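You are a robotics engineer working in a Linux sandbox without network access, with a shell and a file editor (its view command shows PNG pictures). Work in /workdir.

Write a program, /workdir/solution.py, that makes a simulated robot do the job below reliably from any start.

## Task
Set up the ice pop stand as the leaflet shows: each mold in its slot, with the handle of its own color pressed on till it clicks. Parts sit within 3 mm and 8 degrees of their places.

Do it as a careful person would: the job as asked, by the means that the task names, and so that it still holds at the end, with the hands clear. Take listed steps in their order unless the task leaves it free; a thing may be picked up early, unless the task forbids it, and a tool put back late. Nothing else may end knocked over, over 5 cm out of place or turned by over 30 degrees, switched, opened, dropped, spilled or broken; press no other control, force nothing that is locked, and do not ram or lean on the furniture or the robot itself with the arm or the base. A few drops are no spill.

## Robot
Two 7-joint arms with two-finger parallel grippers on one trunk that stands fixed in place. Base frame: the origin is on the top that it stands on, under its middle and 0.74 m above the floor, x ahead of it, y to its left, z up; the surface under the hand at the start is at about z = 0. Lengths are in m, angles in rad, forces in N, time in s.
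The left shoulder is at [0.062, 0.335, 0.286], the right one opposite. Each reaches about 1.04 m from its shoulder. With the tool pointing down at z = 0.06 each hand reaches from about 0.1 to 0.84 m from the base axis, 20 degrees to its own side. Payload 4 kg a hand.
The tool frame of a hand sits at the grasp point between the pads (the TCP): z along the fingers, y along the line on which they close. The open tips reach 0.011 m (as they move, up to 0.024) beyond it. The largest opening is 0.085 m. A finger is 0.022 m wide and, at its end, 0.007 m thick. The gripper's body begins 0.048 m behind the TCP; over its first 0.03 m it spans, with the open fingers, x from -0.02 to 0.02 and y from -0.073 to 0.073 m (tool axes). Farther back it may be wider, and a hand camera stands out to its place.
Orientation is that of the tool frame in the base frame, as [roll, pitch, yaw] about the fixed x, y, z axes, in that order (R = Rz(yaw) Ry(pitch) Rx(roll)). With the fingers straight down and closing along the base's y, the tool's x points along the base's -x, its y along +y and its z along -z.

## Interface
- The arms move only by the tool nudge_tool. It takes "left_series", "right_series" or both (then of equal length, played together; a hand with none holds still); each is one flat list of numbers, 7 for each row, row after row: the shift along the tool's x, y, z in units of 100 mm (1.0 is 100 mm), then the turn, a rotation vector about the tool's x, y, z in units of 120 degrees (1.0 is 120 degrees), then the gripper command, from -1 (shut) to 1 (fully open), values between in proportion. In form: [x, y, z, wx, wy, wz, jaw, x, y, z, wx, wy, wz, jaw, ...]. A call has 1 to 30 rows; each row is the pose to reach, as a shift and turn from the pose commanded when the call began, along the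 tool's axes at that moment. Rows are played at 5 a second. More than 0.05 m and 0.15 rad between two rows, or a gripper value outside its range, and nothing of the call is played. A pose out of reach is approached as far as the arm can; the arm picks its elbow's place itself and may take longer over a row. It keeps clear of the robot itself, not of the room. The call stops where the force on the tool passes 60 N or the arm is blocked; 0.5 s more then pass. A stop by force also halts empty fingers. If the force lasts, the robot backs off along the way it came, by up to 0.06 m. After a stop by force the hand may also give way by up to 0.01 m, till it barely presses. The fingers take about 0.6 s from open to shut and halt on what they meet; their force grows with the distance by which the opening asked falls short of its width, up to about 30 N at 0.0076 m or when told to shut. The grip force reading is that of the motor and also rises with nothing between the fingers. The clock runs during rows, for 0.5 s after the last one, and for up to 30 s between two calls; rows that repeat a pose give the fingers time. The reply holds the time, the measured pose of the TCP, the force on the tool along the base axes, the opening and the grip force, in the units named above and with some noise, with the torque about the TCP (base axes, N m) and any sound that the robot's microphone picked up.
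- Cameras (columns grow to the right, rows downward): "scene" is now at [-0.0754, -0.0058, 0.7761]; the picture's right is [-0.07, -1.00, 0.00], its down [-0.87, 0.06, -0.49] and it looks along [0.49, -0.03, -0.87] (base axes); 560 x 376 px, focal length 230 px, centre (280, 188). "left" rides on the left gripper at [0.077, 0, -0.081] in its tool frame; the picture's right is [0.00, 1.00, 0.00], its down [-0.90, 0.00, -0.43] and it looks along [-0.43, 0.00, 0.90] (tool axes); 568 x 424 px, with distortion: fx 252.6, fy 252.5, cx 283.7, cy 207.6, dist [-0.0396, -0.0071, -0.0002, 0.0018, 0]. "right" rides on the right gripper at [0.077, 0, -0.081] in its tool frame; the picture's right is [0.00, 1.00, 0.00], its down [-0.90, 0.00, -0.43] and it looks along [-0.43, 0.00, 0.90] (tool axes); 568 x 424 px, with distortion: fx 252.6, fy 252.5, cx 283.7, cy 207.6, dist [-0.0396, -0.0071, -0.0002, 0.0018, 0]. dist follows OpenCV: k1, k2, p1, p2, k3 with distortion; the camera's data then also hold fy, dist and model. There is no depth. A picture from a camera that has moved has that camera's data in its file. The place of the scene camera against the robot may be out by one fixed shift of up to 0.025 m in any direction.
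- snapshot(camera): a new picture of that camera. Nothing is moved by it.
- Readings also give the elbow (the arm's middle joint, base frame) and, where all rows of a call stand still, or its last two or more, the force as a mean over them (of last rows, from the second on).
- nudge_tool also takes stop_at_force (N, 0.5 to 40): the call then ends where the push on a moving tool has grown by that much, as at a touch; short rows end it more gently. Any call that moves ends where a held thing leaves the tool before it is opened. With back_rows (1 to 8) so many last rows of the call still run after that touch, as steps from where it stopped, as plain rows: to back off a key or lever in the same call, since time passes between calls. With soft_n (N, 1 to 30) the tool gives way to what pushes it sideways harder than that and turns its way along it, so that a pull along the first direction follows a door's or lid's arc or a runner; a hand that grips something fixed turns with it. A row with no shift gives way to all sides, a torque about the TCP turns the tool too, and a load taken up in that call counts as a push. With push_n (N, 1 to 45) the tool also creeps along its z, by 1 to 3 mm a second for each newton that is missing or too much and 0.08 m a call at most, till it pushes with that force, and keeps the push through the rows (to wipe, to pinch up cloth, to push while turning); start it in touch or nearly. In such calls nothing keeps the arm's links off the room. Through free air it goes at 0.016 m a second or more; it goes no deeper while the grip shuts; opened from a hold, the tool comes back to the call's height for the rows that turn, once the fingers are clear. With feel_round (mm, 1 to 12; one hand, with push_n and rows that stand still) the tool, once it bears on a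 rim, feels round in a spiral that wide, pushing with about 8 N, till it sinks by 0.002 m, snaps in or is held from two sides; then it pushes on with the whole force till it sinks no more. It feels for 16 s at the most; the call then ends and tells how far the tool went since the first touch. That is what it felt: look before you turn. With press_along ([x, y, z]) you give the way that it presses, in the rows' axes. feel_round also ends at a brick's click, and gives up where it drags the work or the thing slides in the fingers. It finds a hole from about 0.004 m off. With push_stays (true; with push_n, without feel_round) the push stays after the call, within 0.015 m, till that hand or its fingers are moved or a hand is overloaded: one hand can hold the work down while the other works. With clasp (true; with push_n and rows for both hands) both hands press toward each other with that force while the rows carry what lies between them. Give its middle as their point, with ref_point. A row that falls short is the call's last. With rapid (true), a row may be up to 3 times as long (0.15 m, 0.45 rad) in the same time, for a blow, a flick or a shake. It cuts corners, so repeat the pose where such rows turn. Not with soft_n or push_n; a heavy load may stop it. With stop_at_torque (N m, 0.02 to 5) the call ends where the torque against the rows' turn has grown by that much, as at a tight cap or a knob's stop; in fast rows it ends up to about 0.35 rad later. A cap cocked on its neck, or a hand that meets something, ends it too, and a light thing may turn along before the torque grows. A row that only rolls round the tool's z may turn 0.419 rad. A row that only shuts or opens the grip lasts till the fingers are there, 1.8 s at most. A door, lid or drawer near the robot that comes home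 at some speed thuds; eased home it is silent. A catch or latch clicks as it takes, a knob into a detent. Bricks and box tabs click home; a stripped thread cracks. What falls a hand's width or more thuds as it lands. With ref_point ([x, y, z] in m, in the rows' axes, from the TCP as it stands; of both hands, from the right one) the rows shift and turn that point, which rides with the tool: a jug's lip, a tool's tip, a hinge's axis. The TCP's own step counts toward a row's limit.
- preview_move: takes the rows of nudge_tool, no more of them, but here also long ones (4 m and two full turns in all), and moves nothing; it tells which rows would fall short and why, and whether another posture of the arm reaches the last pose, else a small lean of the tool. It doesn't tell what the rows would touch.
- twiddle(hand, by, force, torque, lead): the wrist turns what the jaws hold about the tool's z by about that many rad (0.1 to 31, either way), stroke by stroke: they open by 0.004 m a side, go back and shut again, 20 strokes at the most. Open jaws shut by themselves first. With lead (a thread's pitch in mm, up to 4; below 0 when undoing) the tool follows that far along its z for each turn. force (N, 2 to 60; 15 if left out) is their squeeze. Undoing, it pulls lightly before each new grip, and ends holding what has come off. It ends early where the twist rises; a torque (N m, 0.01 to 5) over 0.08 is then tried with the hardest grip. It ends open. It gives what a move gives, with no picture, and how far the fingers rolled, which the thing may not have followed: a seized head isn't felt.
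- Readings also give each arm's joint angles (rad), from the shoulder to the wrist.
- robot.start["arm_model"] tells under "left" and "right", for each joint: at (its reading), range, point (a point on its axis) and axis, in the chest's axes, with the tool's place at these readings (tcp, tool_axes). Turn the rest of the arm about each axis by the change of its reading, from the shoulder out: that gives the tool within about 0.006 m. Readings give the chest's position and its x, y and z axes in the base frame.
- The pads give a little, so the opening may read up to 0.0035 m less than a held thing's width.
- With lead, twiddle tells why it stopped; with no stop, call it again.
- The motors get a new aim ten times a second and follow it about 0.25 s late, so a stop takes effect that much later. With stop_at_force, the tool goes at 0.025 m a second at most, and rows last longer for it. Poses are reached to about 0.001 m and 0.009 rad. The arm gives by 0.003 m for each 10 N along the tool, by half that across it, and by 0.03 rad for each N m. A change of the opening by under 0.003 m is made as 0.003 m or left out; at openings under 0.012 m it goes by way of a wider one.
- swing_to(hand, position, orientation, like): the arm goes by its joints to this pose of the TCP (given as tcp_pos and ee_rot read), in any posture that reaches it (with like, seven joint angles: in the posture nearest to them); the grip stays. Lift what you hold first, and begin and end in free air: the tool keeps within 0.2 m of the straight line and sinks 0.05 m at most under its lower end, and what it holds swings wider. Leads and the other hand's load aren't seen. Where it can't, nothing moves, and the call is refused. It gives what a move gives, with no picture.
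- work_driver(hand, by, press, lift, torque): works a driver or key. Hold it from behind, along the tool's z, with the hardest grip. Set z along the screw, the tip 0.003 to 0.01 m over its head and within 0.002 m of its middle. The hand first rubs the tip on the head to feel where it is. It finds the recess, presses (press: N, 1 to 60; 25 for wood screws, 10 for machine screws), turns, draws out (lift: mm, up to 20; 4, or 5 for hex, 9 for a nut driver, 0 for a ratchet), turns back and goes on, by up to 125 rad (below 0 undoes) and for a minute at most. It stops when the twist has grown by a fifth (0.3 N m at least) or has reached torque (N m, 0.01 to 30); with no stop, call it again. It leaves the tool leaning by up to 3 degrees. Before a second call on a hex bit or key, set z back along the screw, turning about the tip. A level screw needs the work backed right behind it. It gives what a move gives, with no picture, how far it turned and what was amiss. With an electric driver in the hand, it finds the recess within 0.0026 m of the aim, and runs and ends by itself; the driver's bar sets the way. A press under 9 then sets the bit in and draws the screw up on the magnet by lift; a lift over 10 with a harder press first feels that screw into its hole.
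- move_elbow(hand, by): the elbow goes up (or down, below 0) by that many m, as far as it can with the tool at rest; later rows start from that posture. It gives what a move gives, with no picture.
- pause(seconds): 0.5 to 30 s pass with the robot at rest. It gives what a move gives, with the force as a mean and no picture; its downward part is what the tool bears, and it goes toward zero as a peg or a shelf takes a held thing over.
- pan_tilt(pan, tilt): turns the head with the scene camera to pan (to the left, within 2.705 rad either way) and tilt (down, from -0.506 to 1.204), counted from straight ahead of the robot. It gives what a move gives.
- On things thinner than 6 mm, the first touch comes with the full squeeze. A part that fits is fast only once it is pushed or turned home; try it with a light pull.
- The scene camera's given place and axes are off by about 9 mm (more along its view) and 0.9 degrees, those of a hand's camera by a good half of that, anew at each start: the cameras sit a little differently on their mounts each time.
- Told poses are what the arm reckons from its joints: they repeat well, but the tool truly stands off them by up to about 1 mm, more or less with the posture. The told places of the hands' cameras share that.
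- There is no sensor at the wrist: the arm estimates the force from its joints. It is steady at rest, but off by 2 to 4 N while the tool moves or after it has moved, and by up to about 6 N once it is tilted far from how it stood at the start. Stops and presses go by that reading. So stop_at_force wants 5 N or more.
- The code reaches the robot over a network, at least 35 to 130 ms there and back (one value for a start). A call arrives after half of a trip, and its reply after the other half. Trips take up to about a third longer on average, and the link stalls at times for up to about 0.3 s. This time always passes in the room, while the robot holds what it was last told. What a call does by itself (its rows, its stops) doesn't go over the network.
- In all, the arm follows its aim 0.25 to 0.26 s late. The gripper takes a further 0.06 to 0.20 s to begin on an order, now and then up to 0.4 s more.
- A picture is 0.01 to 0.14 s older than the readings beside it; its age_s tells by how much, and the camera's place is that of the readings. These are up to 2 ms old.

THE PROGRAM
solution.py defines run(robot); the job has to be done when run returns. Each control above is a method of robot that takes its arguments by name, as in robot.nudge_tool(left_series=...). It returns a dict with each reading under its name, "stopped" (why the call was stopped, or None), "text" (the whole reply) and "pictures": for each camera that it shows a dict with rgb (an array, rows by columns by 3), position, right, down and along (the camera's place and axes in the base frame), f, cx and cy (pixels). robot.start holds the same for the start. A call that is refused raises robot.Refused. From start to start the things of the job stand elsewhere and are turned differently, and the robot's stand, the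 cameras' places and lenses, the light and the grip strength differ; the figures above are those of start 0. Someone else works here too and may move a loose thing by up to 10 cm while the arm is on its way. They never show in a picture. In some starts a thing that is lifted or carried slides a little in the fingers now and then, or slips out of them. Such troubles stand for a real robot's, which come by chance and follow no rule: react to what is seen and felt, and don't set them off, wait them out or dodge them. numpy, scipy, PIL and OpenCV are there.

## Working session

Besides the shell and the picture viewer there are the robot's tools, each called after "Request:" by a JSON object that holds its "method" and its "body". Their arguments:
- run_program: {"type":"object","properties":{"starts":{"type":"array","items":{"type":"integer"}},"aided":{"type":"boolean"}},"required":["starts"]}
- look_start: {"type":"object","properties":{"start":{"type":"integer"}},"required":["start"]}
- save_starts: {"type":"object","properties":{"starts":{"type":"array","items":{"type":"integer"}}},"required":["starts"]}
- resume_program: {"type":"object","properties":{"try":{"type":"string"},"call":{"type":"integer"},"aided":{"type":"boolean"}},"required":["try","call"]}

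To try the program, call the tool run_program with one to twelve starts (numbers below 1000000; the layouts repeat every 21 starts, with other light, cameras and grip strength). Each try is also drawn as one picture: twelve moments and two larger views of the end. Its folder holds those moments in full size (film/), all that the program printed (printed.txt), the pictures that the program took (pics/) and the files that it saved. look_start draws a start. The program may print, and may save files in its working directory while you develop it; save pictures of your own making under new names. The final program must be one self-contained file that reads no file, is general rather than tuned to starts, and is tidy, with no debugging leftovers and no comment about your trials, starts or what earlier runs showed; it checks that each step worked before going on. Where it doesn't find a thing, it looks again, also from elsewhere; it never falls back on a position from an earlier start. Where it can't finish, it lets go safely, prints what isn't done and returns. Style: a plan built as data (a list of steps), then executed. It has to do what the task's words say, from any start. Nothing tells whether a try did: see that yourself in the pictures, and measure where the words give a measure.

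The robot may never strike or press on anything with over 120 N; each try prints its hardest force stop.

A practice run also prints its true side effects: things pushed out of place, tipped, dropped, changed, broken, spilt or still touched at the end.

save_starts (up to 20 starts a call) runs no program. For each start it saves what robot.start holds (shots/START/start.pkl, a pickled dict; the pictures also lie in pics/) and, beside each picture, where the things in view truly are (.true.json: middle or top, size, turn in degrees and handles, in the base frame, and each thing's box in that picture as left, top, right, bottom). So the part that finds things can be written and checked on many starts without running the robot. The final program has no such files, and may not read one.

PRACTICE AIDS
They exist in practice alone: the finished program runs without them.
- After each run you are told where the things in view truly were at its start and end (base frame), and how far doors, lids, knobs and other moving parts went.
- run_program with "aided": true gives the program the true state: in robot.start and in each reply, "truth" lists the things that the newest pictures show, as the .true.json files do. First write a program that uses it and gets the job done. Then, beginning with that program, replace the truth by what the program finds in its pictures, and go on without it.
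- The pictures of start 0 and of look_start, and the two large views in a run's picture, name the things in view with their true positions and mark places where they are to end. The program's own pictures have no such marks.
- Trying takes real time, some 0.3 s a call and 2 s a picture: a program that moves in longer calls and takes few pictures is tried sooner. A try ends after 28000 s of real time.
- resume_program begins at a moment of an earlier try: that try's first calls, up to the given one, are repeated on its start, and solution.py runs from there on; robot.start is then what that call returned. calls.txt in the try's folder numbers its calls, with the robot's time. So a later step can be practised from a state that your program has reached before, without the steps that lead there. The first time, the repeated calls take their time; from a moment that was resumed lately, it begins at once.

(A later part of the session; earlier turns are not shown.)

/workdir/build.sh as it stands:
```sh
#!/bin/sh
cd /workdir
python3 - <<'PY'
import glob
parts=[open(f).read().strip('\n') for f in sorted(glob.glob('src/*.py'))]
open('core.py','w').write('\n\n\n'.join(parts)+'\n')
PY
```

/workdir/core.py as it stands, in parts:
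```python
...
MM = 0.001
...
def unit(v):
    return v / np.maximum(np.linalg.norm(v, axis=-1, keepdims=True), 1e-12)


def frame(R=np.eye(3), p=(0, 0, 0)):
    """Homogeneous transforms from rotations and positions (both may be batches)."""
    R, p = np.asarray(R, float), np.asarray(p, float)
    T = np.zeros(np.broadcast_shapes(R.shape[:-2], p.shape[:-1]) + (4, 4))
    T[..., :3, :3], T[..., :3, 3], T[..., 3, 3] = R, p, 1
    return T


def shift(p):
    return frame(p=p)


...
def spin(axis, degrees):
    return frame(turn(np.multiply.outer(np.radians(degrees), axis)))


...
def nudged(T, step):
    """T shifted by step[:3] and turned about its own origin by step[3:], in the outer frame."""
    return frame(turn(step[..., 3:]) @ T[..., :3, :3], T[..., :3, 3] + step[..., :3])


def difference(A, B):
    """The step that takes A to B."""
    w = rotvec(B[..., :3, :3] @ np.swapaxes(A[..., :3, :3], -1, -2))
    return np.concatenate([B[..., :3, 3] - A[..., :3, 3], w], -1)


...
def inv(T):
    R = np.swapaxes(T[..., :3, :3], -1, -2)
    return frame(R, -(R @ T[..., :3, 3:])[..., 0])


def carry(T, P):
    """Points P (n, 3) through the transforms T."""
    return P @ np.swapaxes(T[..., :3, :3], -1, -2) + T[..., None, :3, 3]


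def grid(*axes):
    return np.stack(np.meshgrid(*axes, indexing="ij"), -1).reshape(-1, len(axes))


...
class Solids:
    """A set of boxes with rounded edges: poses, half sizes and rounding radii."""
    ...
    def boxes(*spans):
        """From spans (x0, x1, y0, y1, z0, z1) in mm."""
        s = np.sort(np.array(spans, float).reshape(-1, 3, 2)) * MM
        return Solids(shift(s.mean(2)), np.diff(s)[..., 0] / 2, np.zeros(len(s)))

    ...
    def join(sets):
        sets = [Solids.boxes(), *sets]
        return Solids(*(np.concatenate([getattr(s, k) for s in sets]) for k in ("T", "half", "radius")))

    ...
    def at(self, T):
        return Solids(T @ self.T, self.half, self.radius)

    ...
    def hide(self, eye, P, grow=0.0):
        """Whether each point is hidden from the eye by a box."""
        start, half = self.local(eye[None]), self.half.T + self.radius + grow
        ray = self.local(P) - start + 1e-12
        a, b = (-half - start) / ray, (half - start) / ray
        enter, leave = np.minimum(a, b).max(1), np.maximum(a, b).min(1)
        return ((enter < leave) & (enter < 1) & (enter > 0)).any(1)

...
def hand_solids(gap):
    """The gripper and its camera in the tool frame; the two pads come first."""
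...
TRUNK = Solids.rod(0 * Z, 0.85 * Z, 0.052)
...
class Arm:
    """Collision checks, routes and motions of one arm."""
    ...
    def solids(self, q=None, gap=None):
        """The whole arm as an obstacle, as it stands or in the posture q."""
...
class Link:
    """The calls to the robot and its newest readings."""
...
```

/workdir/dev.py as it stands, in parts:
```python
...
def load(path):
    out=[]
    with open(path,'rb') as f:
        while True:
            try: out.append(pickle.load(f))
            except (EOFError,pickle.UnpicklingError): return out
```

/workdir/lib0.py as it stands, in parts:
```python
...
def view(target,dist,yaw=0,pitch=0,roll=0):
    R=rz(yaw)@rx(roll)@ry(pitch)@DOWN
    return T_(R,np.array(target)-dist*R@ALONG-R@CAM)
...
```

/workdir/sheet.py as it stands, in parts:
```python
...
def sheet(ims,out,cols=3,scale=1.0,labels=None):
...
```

View /workdir/v/stand.png

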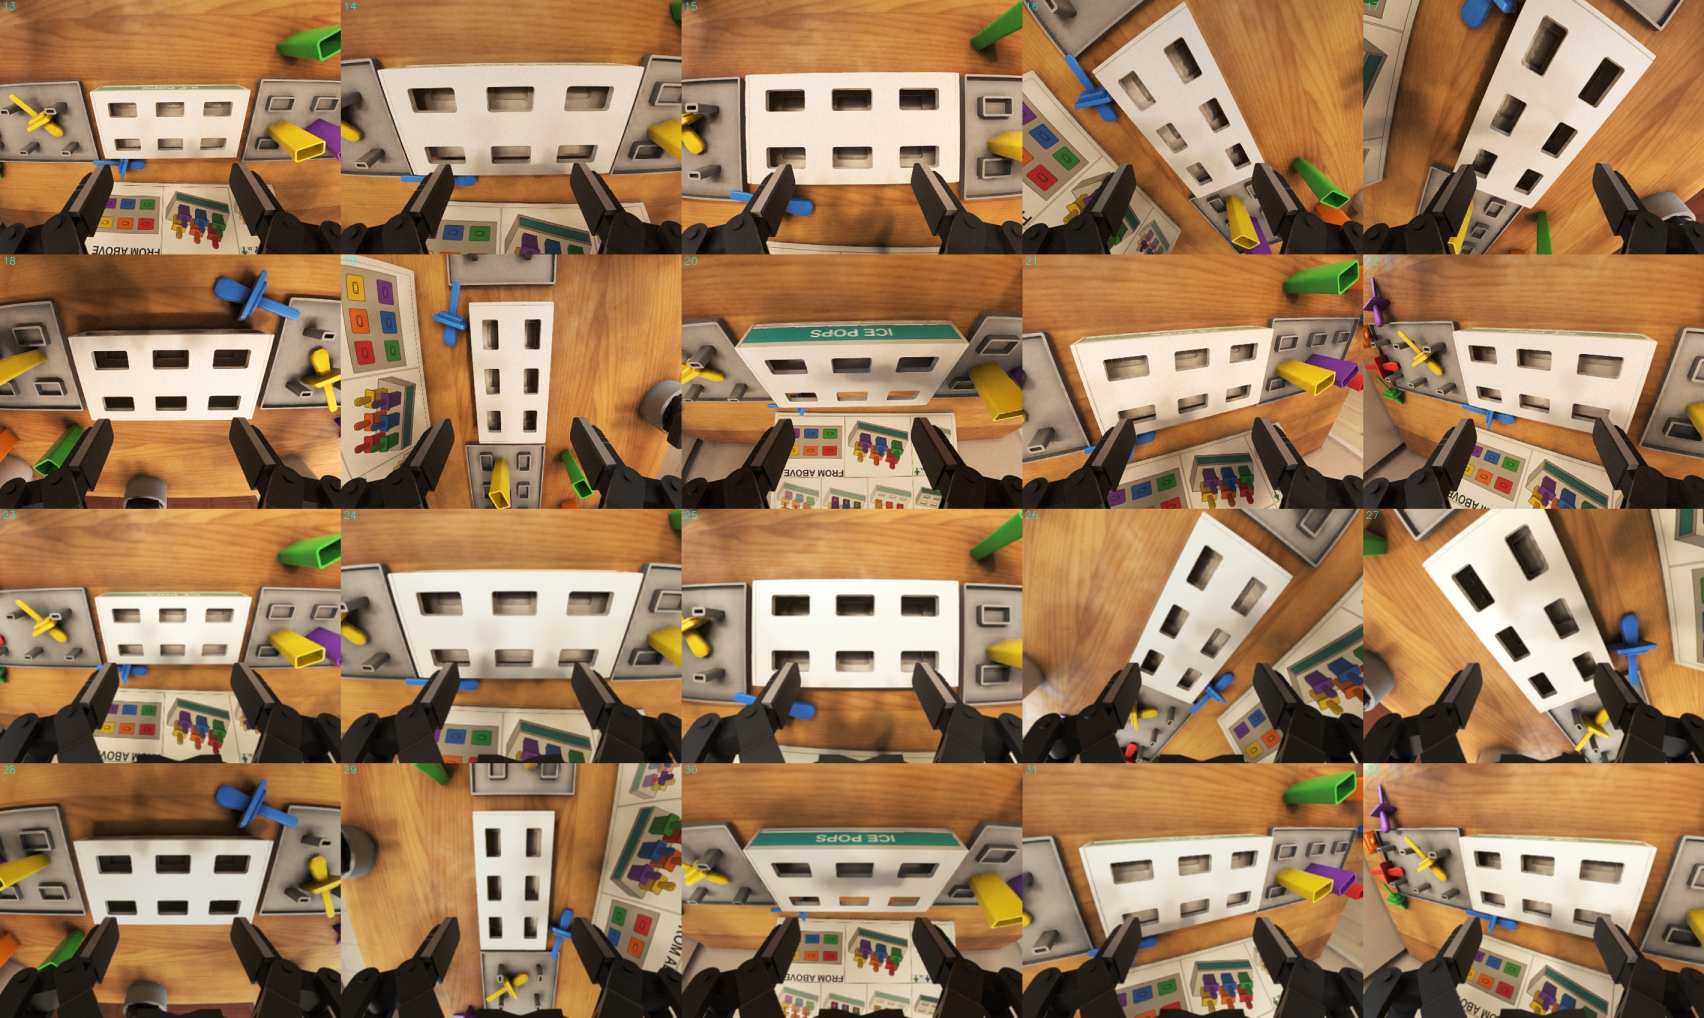

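```bash
cd /workdir; cat > src/e_view.py <<'E'
# ---------------------------------------------------------------- pictures

class Camera:
    """What has been learnt about one camera: its offset from its told place, and its white."""

    def __init__(self, name):
        self.name, self.fix, self.white = name, np.eye(4), np.ones(3)


class View:
    """A picture freed of lens distortion, with the robot as it stood when it was taken."""

    def __init__(self, picture, camera, robot, tools):
        self.camera, self.robot, self.tools = camera, robot, tools
        self.K = np.array([[picture["f"], 0, picture["cx"]], [0, picture.get("fy", picture["f"]), picture["cy"]], Z])
        self.rgb = cv2.undistort(picture["rgb"], self.K, np.array(picture.get("dist", np.zeros(5)))) / np.float32(255)
        self.size = np.array(self.rgb.shape[1::-1])
        axes = Rotation.from_matrix(np.c_[picture["right"], picture["down"], picture["along"]])
        self.told = frame(axes.as_matrix(), picture["position"])
        self.pale = cv2.GaussianBlur(self.rgb.min(2), (0, 0), 0.6)

    @property
    def pose(self):
        return self.told @ self.camera.fix

    @property
    def eye(self):
        return self.pose[:3, 3]

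    def project(self, P, T=np.eye(4), pose=None):
        """Pixels of the points P of a body at T; T and the camera's pose may be batches."""
        h = carry(frame(self.K) @ inv(self.pose if pose is None else pose) @ T, P)
        return np.where(h[..., 2:] > 0.01, h[..., :2] / np.maximum(h[..., 2:], 0.01), -1000.0)

    def within(self, uv, border=3):
        return ((uv >= border) & (uv < self.size - 1 - border)).all(-1)

    def shows(self, P, blockers=Solids.boxes()):
        """Whether the points lie in the picture with nothing in front of them."""
        return self.within(self.project(P)) & ~(self.robot + blockers).hide(self.eye, P, MM)

    def pick(self, image, uv):
        """The nearest pixels."""
        u, v = np.moveaxis(np.clip(uv + 0.5, 0, self.size - 1).astype(int), -1, 0)
        return image[v, u]

    @staticmethod
    def scan(image, uv, normals, offsets):
        """Profiles of the image through the pixels uv along the normals."""
        lines = (uv[:, None] + offsets[:, None] * normals[:, None]).astype(np.float32)
        if not len(lines):
            return np.zeros(lines.shape[:2] + image.shape[2:])
        return cv2.remap(image, lines, None, cv2.INTER_LINEAR, borderMode=cv2.BORDER_REPLICATE)


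def solve(misses, spread, step, slack):
    """Robust least squares: the step, about as large as `spread` at most, that makes the misses (pixels) small."""
    size = len(spread)
    for _ in range(4):
        r = misses(step + np.vstack([np.zeros(size), 1e-6 * np.eye(size)]))
        J = (r[1:] - r[0]) / 1e-6 * spread[:, None]
        weighted = J / (1 + (r[0] / slack) ** 2) / (2 * slack) ** 2
        step = step - spread * np.linalg.solve(weighted @ J.T + np.eye(size), weighted @ r[0] + step / spread)
    return step


class Marks:
    """Edges found in one view: points of a body, and where the picture shows them."""

    def __init__(self, view, points, normals, pixels, found):
        self.view, self.sought = view, len(found)
        self.points, self.normals, self.pixels = points[found], normals[found], pixels[found]

    def misses(self, T, pose=None):
        return ((self.view.project(self.points, T, pose) - self.pixels) * self.normals).sum(-1)


class Fit:
    """A pose fitted to the edges that `measure` finds; a held body's pose is in its holder's tool frame."""

    def __init__(self, start, views, measure, spread, reaches, holder=None):
        anchors = [np.eye(4) if holder is None else view.tools[holder.name] for view in views]

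        def misses(step):
            return np.concatenate([m.misses(A @ nudged(start, step)) for m, A in zip(self.marks, anchors)], -1)

        step = np.zeros(6)
        for reach in reaches:
            self.marks = [measure(view, A @ nudged(start, step), reach) for view, A in zip(views, anchors)]
            step = solve(misses, spread, step, max(0.5, reach / 4))
        self.pose = nudged(start, step)
        self.sought = np.array([m.sought for m in self.marks])
        self.hits = np.array([(np.abs(m.misses(A @ self.pose)) < 1.3).sum() for m, A in zip(self.marks, anchors)])
        self.support = self.hits.sum() / (self.sought.sum() + 10)


def placed(places):
    """Poses on the table from (x, y, degrees); at 0 degrees a thing's x points to the robot's right."""
    places = np.asarray(places, float)
    return shift(places * [1, 1, 0]) @ spin(Z, places[..., 2] - 90)


def best_place(score, middle, reach, step):
    """The pose on the table with the highest score, sought from coarse to fine, and that score."""
    middle, reach, step = np.array([middle, reach, step], float)
    for _ in range(3):
        places = middle + grid(*(np.arange(-r, r + s / 2, s) for r, s in zip(reach, step)))
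        values = np.concatenate([score(placed(some)) for some in np.array_split(places, len(places) // 2000 + 1)])
        middle, reach, step = places[values.argmax()], step, step / 3
    return placed(middle), values.max()


def outline(half_x, half_y, z, spacing, corner=5):
    """Points (m) along the sides of a rectangle given in mm, and their outward normals."""
    rows = [(t, s * half_y, z, 0, s, 0) for s in (1, -1)
            for t in np.linspace(corner - half_x, half_x - corner, int(2 * half_x / spacing) + 1)]
    rows += [(s * half_x, t, z, s, 0, 0) for s in (1, -1)
             for t in np.linspace(corner - half_y, half_y - corner, int(2 * half_y / spacing) + 1)]
    rows = np.array(rows, float)
    return rows[:, :3] * MM, rows[:, 3:]
E
cat > src/f_stand.py <<'E'
# ---------------------------------------------------------------- the stand

class Stand:
    """The stand: x along its rows to the right, y from its front row to its back row, z up from the table."""

    TOP = 0.048
    SLOTS = np.array([(x, y, 0) for y in (31, -31) for x in (-72, 0, 72)]) * MM
    BODY = Solids.boxes((-117, 117, -60, 60, 0, 48))
    RIM, HOLE = outline(117, 60, 48, 5), outline(21.65, 11.95, 48, 4)
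    EDGES = np.vstack([RIM[0], (SLOTS[:, None] + HOLE[0]).reshape(-1, 3)])
    OUTWARD = np.vstack([RIM[1], np.tile(-HOLE[1], (6, 1))])
    FLAT = np.array([0.02, 0.02, 1e-5, 1e-5, 1e-5, 0.2])

    @classmethod
    def match(cls, view, middle, reach):
        """A rough pose from the white top with its darker holes and surroundings."""
        points, outward = cls.EDGES[::6], cls.OUTWARD[::6] * 7 * MM
        pale = cv2.GaussianBlur(view.pale, (0, 0), 1.0)

        def score(T):
            inner, outer = view.project(points - outward, T), view.project(points + outward, T)
            step = (view.pick(pale, inner) - view.pick(pale, outer)) * (view.within(inner) & view.within(outer))
            return np.clip(step, -0.2, 0.2).mean(-1) / 0.2

        return best_place(score, (*middle, 0), (*reach, 36), (0.008, 0.008, 6))

    @classmethod
    def edges(cls, view, T, reach, blockers=Solids.boxes()):
        """Where the white top ends near each of its edges."""
        shown = view.shows(carry(T, cls.EDGES), blockers) & view.shows(carry(T, cls.EDGES - 3 * MM * cls.OUTWARD), blockers)
        points, outward = cls.EDGES[shown], cls.OUTWARD[shown]
        uv = view.project(points, T)
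        normals = unit(view.project(points + MM * np.cross(Z, outward), T) - uv)[:, ::-1] * [-1, 1]
        offsets = np.arange(-reach - 1, reach + 1.1, 0.25)
        profile = view.scan(view.pale, uv, normals, offsets)
        fall = profile[:, :-8] - profile[:, 8:]
        white = profile[:, :-8] > 0.75 * profile.max(1, keepdims=True)
        best = (np.minimum(fall, 0.3) * white + 0.1 * fall).argmax(1)
        peak = np.maximum(fall - 0.5 * fall[np.arange(len(uv)), best, None], 0) * (np.abs(np.arange(fall.shape[1]) - best[:, None]) < 7)
        found = fall[np.arange(len(uv)), best] > 0.04
        offset = peak @ offsets[4:-4] / (peak.sum(1) + 1e-9)
        return Marks(view, points, normals, uv + offset[:, None] * normals, found)

    @classmethod
    def calibrate(cls, views, middle):
        """Finds the camera's true place on its mount, and the stand, from views of the empty stand."""
        camera = views[0].camera
        camera.fix = np.eye(4)
        loose = np.array([0.02, 0.02, 0.02, 0.05, 0.05, 0.2])
        fits = [Fit(cls.match(view, middle, (0.13, 0.13))[0], [view], cls.edges, loose, (8, 6, 4, 3, 2)) for view in views]
        start = placed((*fits[-1].pose[:2, 3], np.degrees(np.arctan2(fits[-1].pose[1, 1], fits[-1].pose[0, 1]))))
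        marks = [fit.marks[0] for fit in fits]

        def misses(step):
            fix, T = nudged(np.eye(4), step[..., :6]), nudged(start, step[..., 6:])
            return [m.misses(T, m.view.told @ fix) for m in marks]

        step = np.zeros(12)
        for slack in (12, 4, 1.5, 0.5):
            step = solve(lambda s: np.concatenate(misses(s), -1), np.r_[[0.008] * 3, [0.015] * 3, cls.FLAT], step, slack)
        camera.fix, T = nudged(np.eye(4), step[:6]), nudged(start, step[6:])
        agreement = [(np.abs(r) < 1.3).sum() / (m.sought + 10) for r, m in zip(misses(step), marks)]
        top = cls.EDGES - 4 * MM * cls.OUTWARD
        white = np.vstack([v.pick(v.rgb, v.project(top, T)[v.shows(carry(T, top))]) for v in views])
        camera.white = np.median(white, 0) if len(white) else camera.white
        return T, np.array(agreement)
E
./build.sh; cat > t2.py <<'E'
from core import *
import pickle,json,time
np.set_printoptions(precision=3,suppress=True,linewidth=160)
for k in range(41):
    s=pickle.load(open(f'shots/{k}/start.pkl','rb')); tr=json.load(open(f'shots/{k}/pics/000_scene.true.json'))['things']
    st=[t for t in tr if t['name']=='ice pop stand'][0]
    v=View(s['pictures']['scene'],Camera('scene'),Solids.boxes(),{}); t=time.time()
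    T,sc=Stand.match(v,(0.33,0),(0.16,0.32)); print(k,(T[:3,3]-st['centre'])[:2]*1000,round(np.degrees(np.arctan2(T[1,1],T[0,1])),1),round(sc,2),round(time.time()-t,2))
L=pickle.load(open('runs/004_start0/log.pkl','rb'))
for h in('left','right'):
    c=Camera(h); V=[]
    for p in L:
        if p['tag']=='stand' and p['cam']==h:
            r=p['read']; T=frame(Rotation.from_euler('xyz',r[h+'_ee_rot']).as_matrix(),r[h+'_tcp_pos'])
            V.append(View(p,c,hand_solids(.0852).at(T),{}))
    for sel in (range(10),[0,3,4,7],[1,2,5,6],[2,3,8],[3,4,8,9]):
        t=time.time(); T,ag=Stand.calibrate([V[i] for i in sel],(0.33,-0.05)); print(h,difference(np.eye(4),c.fix)*[1e3,1e3,1e3,57,57,57],T[:2,3]*1000,round(np.degrees(np.arctan2(T[1,1],T[0,1])),2),ag,c.white,round(time.time()-t,2))
F=pickle.load(open('fix0.pkl','rb'))
for h in F: print(h,difference(np.eye(4),F[h])*[1e3,1e3,1e3,57,57,57])
E
python3 t2.py
```

```text
0 [-5.444 -2.778] 0.7 1.0 0.38
1 [10.556 -7.889] 0.0 0.99 0.35
2 [-31.222   8.556] -0.7 0.99 0.37
3 [7.889 1.   ] 0.0 1.0 0.34
4 [-2.778 19.667] 1.3 1.0 0.35
5 [13.222 -7.889] 1.3 0.98 0.33
6 [-17.    -12.333] 0.0 0.99 0.33
7 [ 1.667 -3.444] 0.0 0.96 0.33
8 [-3.667  6.778] 2.0 1.0 0.33
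9 [16.778 12.556] 2.0 1.0 0.34
10 [-14.333   8.111] 1.3 1.0 0.34
11 [-26.778   9.222] 1.3 1.0 0.33
12 [2.556 6.333] 1.3 1.0 0.33
13 [ 6.111 -2.778] 0.7 1.0 0.33
14 [-1.    14.333] 0.0 1.0 0.34
15 [ 8.778 13.444] 1.3 1.0 0.33
16 [-7.222  7.222] -0.7 0.99 0.34
17 [-2.778  6.333] 0.7 1.0 0.33
18 [-28.556   0.333] 0.0 0.98 0.34
19 [ 7. -3.] -1.3 1.0 0.34
20 [-3.667 -5.222] 1.3 1.0 0.34
21 [-5.444 -3.667] -0.7 1.0 0.34
22 [ 7.889 30.333] 0.0 1.0 0.34
23 [12.333 -1.222] 0.7 1.0 0.33
24 [ 4.333 -7.   ] 0.7 1.0 0.34
25 [10.556 16.111] 0.0 1.0 0.33
26 [-12.556  -7.889] 1.3 0.96 0.35
27 [ -5.444 -18.556] 0.0 1.0 0.34
28 [-9. -7.] 0.0 1.0 0.36
29 [-0.111  5.   ] 0.0 0.99 0.34
30 [ 4.333 -7.   ] 0.7 1.0 0.34
31 [ 7.    19.667] 0.0 1.0 0.35
32 [ 5.222 -5.   ] 1.3 1.0 0.35
33 [-10.778 -19.444] 1.3 1.0 0.33
34 [12.333 12.333] -1.3 1.0 0.35
35 [10.556 -7.889] 0.7 1.0 0.35
36 [13.222  1.   ] 0.0 1.0 0.35
37 [-20.556 -21.222] 1.3 1.0 0.33
38 [-7.222  9.   ] 0.7 0.98 0.37
39 [ 1.667 14.556] -0.7 0.99 0.35
40 [-7.222 -4.778] 2.0 1.0 0.34
left [ 0.184 -4.634  8.436 -0.058 -0.037  0.643] [315.923 -62.546] 0.01 [0.924 0.947 0.962 0.97  0.968 0.966 0.972 0.963 0.954 0.902] [0.922 0.851 0.776] 1.36
left [ 0.18  -4.573  8.523 -0.026  0.022  0.528] [315.765 -62.51 ] 0.13 [0.962 0.97  0.942 0.966] [0.886 0.82  0.745] 0.53
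left [ 0.403 -4.521  8.297 -0.023 -0.115  0.681] [316.006 -62.574] -0.03 [0.944 0.968 0.969 0.972] [0.937 0.878 0.808] 0.52
left [ 0.689 -4.688  8.499 -0.064 -0.132  1.064] [316.016 -62.333] -0.41 [0.968 0.967 0.948] [0.949 0.878 0.788] 0.4
left [-0.018 -4.589  8.548 -0.041  0.036  0.475] [315.887 -62.447] 0.18 [0.97  0.948 0.957 0.926] [0.914 0.847 0.769] 0.54
right [-2.897  2.195  2.752  0.46  -0.112 -0.055] [315.492 -62.956] -0.06 [0.957 0.883 0.912 0.962 0.965 0.97  0.972 0.958 0.961 0.902] [0.902 0.878 0.824] 1.28
right [-2.839  2.605  2.834  0.533 -0.117 -0.184] [315.483 -63.095] 0.09 [0.96  0.965 0.965 0.964] [0.894 0.867 0.796] 0.53
right [-2.713  2.035  2.636  0.454 -0.148 -0.041] [315.597 -62.897] -0.09 [0.864 0.966 0.97  0.972] [0.89  0.871 0.827] 0.54
right [-1.527  1.73   2.663  0.372 -0.374  0.35 ] [315.731 -62.668] -0.52 [0.966 0.971 0.901] [0.922 0.906 0.859] 0.42
right [-2.385  2.526  2.907  0.535 -0.295  0.093] [315.425 -63.053] -0.21 [0.959 0.965 0.967 0.943] [0.922 0.902 0.847] 0.55
left [ 0.204 -5.08   8.846 -0.135 -0.041  0.527]
right [-2.605  1.772  3.734  0.468 -0.171  0.009]
```

```bash
cd /workdir; cat > t3.py <<'E'
from core import *
import pickle,json,time
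from sheet import sheet
np.set_printoptions(precision=3,suppress=True,linewidth=160)
L=pickle.load(open('runs/004_start0/log.pkl','rb')); F=pickle.load(open('fix0.pkl','rb'))
tr=json.load(open(f'shots/0/pics/000_scene.true.json'))['things']; lf=[t for t in tr if t['name']=='leaflet'][0]; print(lf)
print([(i,p['tag'],p['cam']) for i,p in enumerate(L) if p['tag'] not in('stand',)])
T=placed((*lf['centre'][:2],lf['yaw']+90))
g=grid(np.arange(282,0,-.5),np.arange(-210,210,.5))
a=np.arctan2(96.5,265)
P=np.c_[g[:,1],-96.5+g[:,0]*np.sin(a),g[:,0]*np.cos(a)]*MM
ims=[]
for i in (0,1,19,20,29,30):
    p=L[i]; c=Camera(p['cam']); c.fix=F.get(p['cam'],np.eye(4)); v=View(p,c,Solids.boxes(),{})
    uv=v.project(P,T).reshape(564,840,2).astype(np.float32); im=(cv2.remap(v.rgb,uv,None,cv2.INTER_LINEAR)*255).astype(np.uint8)
    im[::-1][::40,:]//=2; im[:,20::40]//=2
    ims.append(im)
sheet(ims,'v/a.png',cols=2)
E
python3 t3.py; cat sheet.py
```

```text
{'name': 'leaflet', 'centre': [0.579, -0.034, 0.133], 'size': [0.42, 0.193, 0.265], 'yaw': -92.0, 'tilt': 0, 'foot_top_z': [0.0, 0.265], 'box': [219, 87, 335, 166]}
[(0, 'room', 'scene'), (1, 'room', 'scene'), (2, 'room', 'scene'), (3, 'room', 'scene'), (4, 'room', 'scene'), (5, 'mold', 'left'), (6, 'mold', 'left'), (7, 'mold', 'left'), (8, 'mold', 'left'), (9, 'mold', 'left'), (10, 'mold', 'left'), (11, 'mold', 'left'), (12, 'mold', 'left'), (33, 'handle', 'right'), (34, 'handle', 'right'), (35, 'handle', 'right'), (36, 'handle', 'right'), (37, 'handle', 'right'), (38, 'handle', 'right'), (39, 'handle', 'right'), (40, 'handle', 'right'), (41, 'handle', 'right'), (42, 'handle', 'right'), (43, 'jaw', 'right'), (44, 'jaw', 'right'), (45, 'jaw', 'right'), (46, 'jaw', 'right'), (47, 'jaw', 'right'), (48, 'jaw', 'right')]
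import sys,pickle,numpy as np,cv2
def sheet(ims,out,cols=3,scale=1.0,labels=None):
    ims=[np.ascontiguousarray(i) for i in ims]
    H=max(i.shape[0] for i in ims); W=max(i.shape[1] for i in ims)
    rows=(len(ims)+cols-1)//cols
    g=np.zeros((rows*H,cols*W,3),np.uint8)
    for k,i in enumerate(ims):
        i=i.copy(); cv2.putText(i,str(labels[k] if labels else k),(4,16),0,0.55,(0,255,255),1)
        g[k//cols*H:k//cols*H+i.shape[0],k%cols*W:k%cols*W+i.shape[1]]=i
    if scale!=1: g=cv2.resize(g,None,fx=scale,fy=scale,interpolation=cv2.INTER_AREA if scale<1 else cv2.INTER_CUBIC)
    cv2.imwrite(out,g[...,::-1])
if __name__=='__main__':
    L=pickle.load(open(sys.argv[1]+'/log.pkl','rb'))
    idx=[i for i,p in enumerate(L) if p['tag']==sys.argv[2]]
    sheet([L[i]['rgb'] for i in idx],'v/'+sys.argv[2]+'.png',labels=idx,cols=int(sys.argv[3]) if len(sys.argv)>3 else 3, scale=float(sys.argv[4]) if len(sys.argv)>4 else 1)
```

View /workdir/v/a.png

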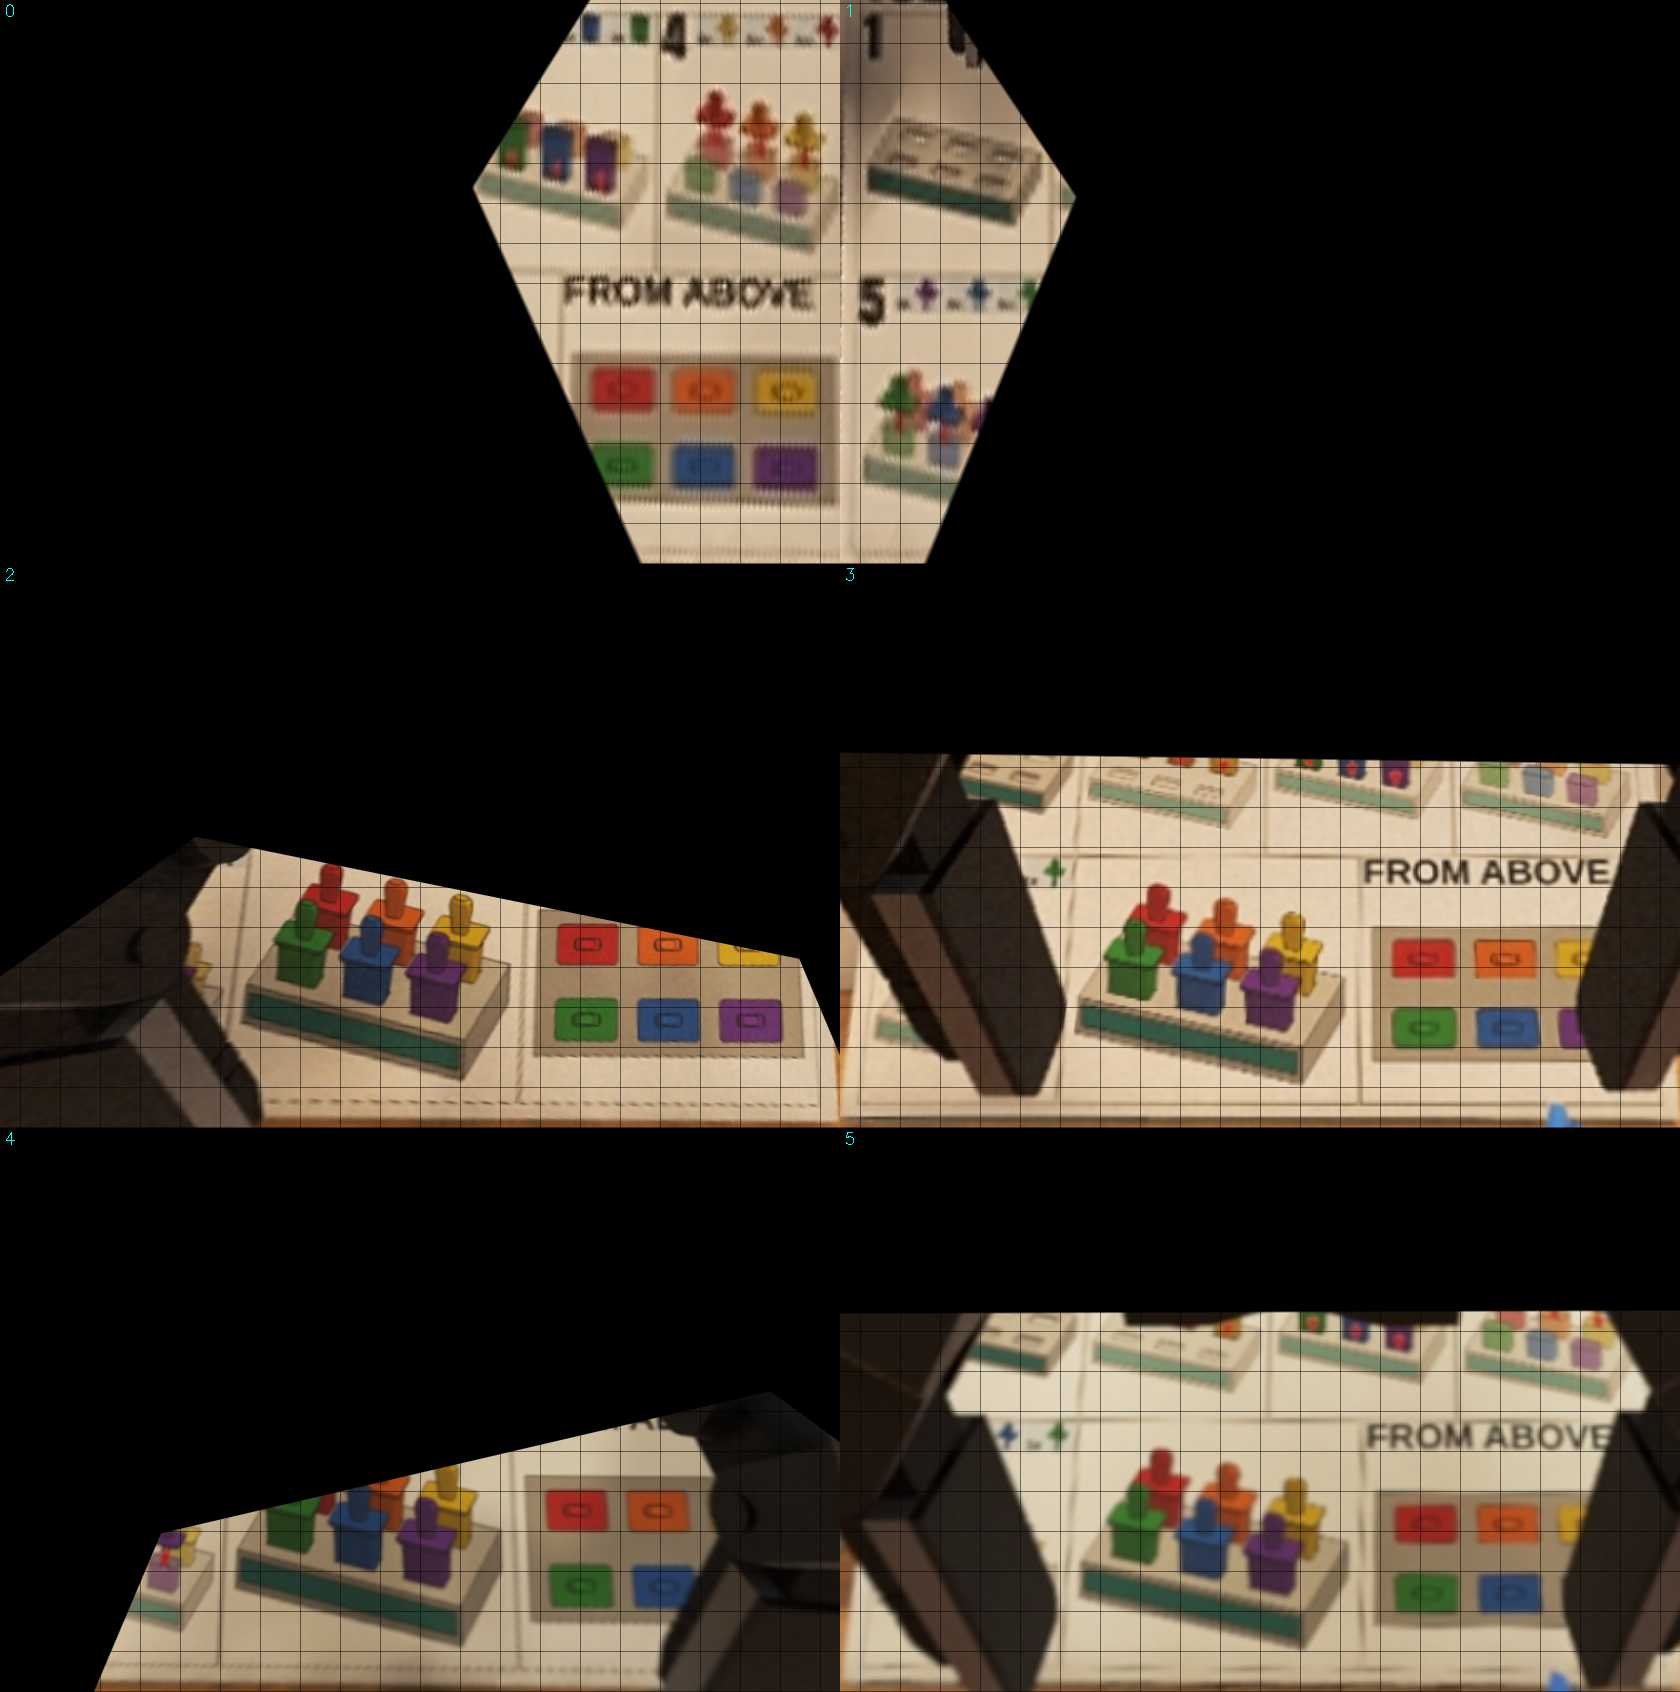

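```bash
cd /workdir; cat > t4.py <<'E'
from core import *
import pickle,json,time
np.set_printoptions(precision=3,suppress=True,linewidth=160)
def table_edge(view, middle, outward, span):
    tint = cv2.GaussianBlur(1 - view.rgb.min(2) / (view.rgb.max(2) + 0.02), (0, 0), 0.8)
    away, along = np.arange(0.2, 0.9, 0.004), np.linspace(*span, 40)
    P = middle + away[:, None, None] * outward + along[:, None] * np.cross(Z, outward)
    inner, outer = (P + d * outward for d in (-0.012, 0.012))
    shown = (view.shows(inner.reshape(-1, 3)) & view.shows(outer.reshape(-1, 3))).reshape(P.shape[:2])
    a, b = (view.pick(tint, view.project(Q)) for Q in (inner, outer))
    step = np.clip(a - b, -0.15, 0.15) * shown * (a > 0.5)
    sc=ndimage.uniform_filter1d(step.sum(1) / (shown.sum(1) + 5), 5)
    return away[sc.argmax()], sc.max()
for k in range(41):
    s=pickle.load(open(f'shots/{k}/start.pkl','rb')); tr=json.load(open(f'shots/{k}/pics/000_scene.true.json'))['things']
    class R: start=s
    link=Link(R); arms=[Arm(n,link) for n in('left','right')]
    v=View(s['pictures']['scene'],Camera('scene'),Solids.join([a.solids() for a in arms]+[TRUNK]),{}); t=time.time()
    T,sc=Stand.match(v,(0.33,0),(0.16,0.32)); m=T[:3,3]
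    print(k,np.array([table_edge(v,m,-Y,(-0.33,0.36)),table_edge(v,m,Y,(-0.36,0.33)),table_edge(v,m,X,(-0.5,0.5))]).ravel())
E
python3 t4.py
```

```text
0 [0.544 0.056 0.544 0.043 0.2   0.   ]
1 [0.56  0.025 0.568 0.1   0.2   0.   ]
2 [0.54  0.063 0.552 0.067 0.2   0.   ]
3 [0.568 0.043 0.572 0.058 0.2   0.   ]
4 [0.56  0.033 0.56  0.043 0.2   0.   ]
5 [0.572 0.025 0.552 0.056 0.2   0.   ]
6 [0.564 0.067 0.564 0.056 0.2   0.   ]
7 [0.528 0.043 0.548 0.06  0.2   0.   ]
8 [0.552 0.017 0.556 0.056 0.2   0.   ]
9 [0.556 0.107 0.56  0.025 0.2   0.   ]
10 [0.556 0.075 0.54  0.056 0.2   0.   ]
11 [0.552 0.05  0.564 0.072 0.2   0.   ]
12 [0.564 0.063 0.564 0.025 0.2   0.   ]
13 [0.564 0.075 0.548 0.043 0.2   0.   ]
14 [0.536 0.063 0.564 0.043 0.2   0.   ]
15 [0.536 0.008 0.568 0.043 0.2   0.   ]
16 [0.548 0.099 0.564 0.056 0.2   0.   ]
17 [0.556 0.097 0.56  0.043 0.408 0.008]
18 [0.532 0.065 0.556 0.068 0.2   0.   ]
19 [0.532 0.042 0.56  0.043 0.2   0.   ]
20 [0.552 0.043 0.556 0.067 0.2   0.   ]
21 [0.296 0.008 0.556 0.043 0.2   0.   ]
22 [0.556 0.043 0.564 0.067 0.2   0.   ]
23 [0.544 0.039 0.552 0.025 0.2   0.   ]
24 [0.552 0.043 0.544 0.056 0.2   0.   ]
25 [0.544 0.053 0.572 0.043 0.2   0.   ]
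26 [0.556 0.056 0.532 0.065 0.2   0.   ]
27 [0.56  0.065 0.552 0.043 0.2   0.   ]
28 [0.56  0.056 0.556 0.067 0.2   0.   ]
29 [0.544 0.041 0.552 0.043 0.2   0.   ]
30 [0.556 0.065 0.56  0.043 0.2   0.   ]
31 [0.556 0.056 0.564 0.043 0.2   0.   ]
32 [0.56  0.043 0.552 0.073 0.2   0.   ]
33 [0.552 0.06  0.548 0.056 0.2   0.   ]
34 [0.548 0.082 0.572 0.043 0.2   0.   ]
35 [0.552 0.111 0.544 0.043 0.404 0.014]
36 [0.564 0.056 0.412 0.004 0.2   0.   ]
37 [0.564 0.12  0.552 0.063 0.312 0.007]
38 [0.548 0.066 0.552 0.043 0.2   0.   ]
39 [0.54  0.043 0.544 0.056 0.2   0.   ]
40 [0.556 0.056 0.552 0.056 0.2   0.   ]
```

```bash
cd /workdir; cat > t4.py <<'E'
from core import *
import pickle,json,time
np.set_printoptions(precision=3,suppress=True,linewidth=160)
def find_table(view, middle):
    points, outward = outline(550, 380, 0, 30)
    tint = cv2.GaussianBlur(1 - view.rgb.min(2) / (view.rgb.max(2) + 0.02), (0, 0), 1.0)
    def score(T):
        total=0
        for d in (0.012,0.03):
            inner, outer = view.project(points - d*outward, T), view.project(points + d*outward, T)
            total=total+np.clip((view.pick(tint, inner) - view.pick(tint, outer))*view.within(outer), -0.2, 0.2).mean(-1) / 0.4
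        return total
    return best_place(score, (*middle, 0), (0.12, 0.2, 4), (0.01, 0.01, 2))
for k in range(41):
    s=pickle.load(open(f'shots/{k}/start.pkl','rb')); tr=json.load(open(f'shots/{k}/pics/000_scene.true.json'))['things']
    v=View(s['pictures']['scene'],Camera('scene'),Solids.boxes(),{}); t=time.time()
    T,sc=Stand.match(v,(0.33,0),(0.16,0.32)); m=T[:3,3]
    B,sc=find_table(v,(0.33,0)); D=inv(T)@B
    print(k,D[:2,3]*1000,round(np.degrees(np.arctan2(D[1,0],D[0,0])),1),round(sc,2),round(time.time()-t,2),end=' | ' if k%2==0 else '\n')
E
python3 t4.py
```

```text
0 [ 0.093 27.112] -1.1 0.71 0.57 | 1 [-8.667 20.   ] -0.4 0.59 0.48
2 [-5.757 17.268] 0.4 0.65 0.46 | 3 [10.222 14.889] 0.0 0.57 0.47
4 [-12.813  22.526] -0.7 0.53 0.45 | 5 [ 8.427 18.253] -0.2 0.61 0.45
6 [-2.    18.667] -0.7 0.7 0.43 | 7 [-5.333 21.111] -0.7 0.69 0.45
8 [ 1.483 29.744] -1.3 0.67 0.46 | 9 [-9.802 18.576] -0.2 0.6 0.45
10 [10.21  27.992] -0.7 0.7 0.45 | 11 [-6.577 23.048] -0.7 0.68 0.45
12 [-16.295  16.161] -1.6 0.48 0.45 | 13 [ 3.395 24.407] 0.4 0.64 0.46
14 [-14.222  24.889] -0.7 0.58 0.45 | 15 [ 1.984 18.403] -1.3 0.62 0.48
16 [-9.369 22.115] 0.2 0.67 0.46 | 17 [-3.062 23.371] -0.7 0.7 0.45
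18 [-10.444  26.889] -0.9 0.71 0.43 | 19 [-13.392  31.03 ] -0.2 0.72 0.45
20 [ 6.888 28.514] -1.8 0.64 0.42 | 21 [-1.401 24.874] 0.0 0.72 0.43
22 [-13.778  18.222] 1.1 0.6 0.43 | 23 [-0.586 26.009] -1.3 0.61 0.45
24 [10.33  28.326] -0.7 0.75 0.43 | 25 [-16.889  13.333] 0.4 0.59 0.44
26 [ 5.229 24.107] -0.2 0.77 0.44 | 27 [ 1.778 24.889] -0.2 0.69 0.43
28 [ 1.111 18.444] 0.0 0.71 0.43 | 29 [-3.556 21.778] 0.9 0.67 0.44
30 [ 2.488 22.861] -0.9 0.67 0.43 | 31 [-7.778 25.778] 0.0 0.53 0.44
32 [ 2.563 24.169] -0.9 0.68 0.44 | 33 [ 3.814 30.142] -0.9 0.67 0.43
34 [-4.345 14.792] 1.1 0.55 0.43 | 35 [ 3.891 28.846] -1.1 0.72 0.45
36 [19.111  9.556] -0.4 0.45 0.44 | 37 [ 7.533 27.61 ] -0.9 0.75 0.44
38 [-1.467 26.686] -0.9 0.69 0.43 | 39 [-7.721 33.246] 0.4 0.71 0.42
40 [-2.478 24.546] -1.8 0.67 0.43 | 
```

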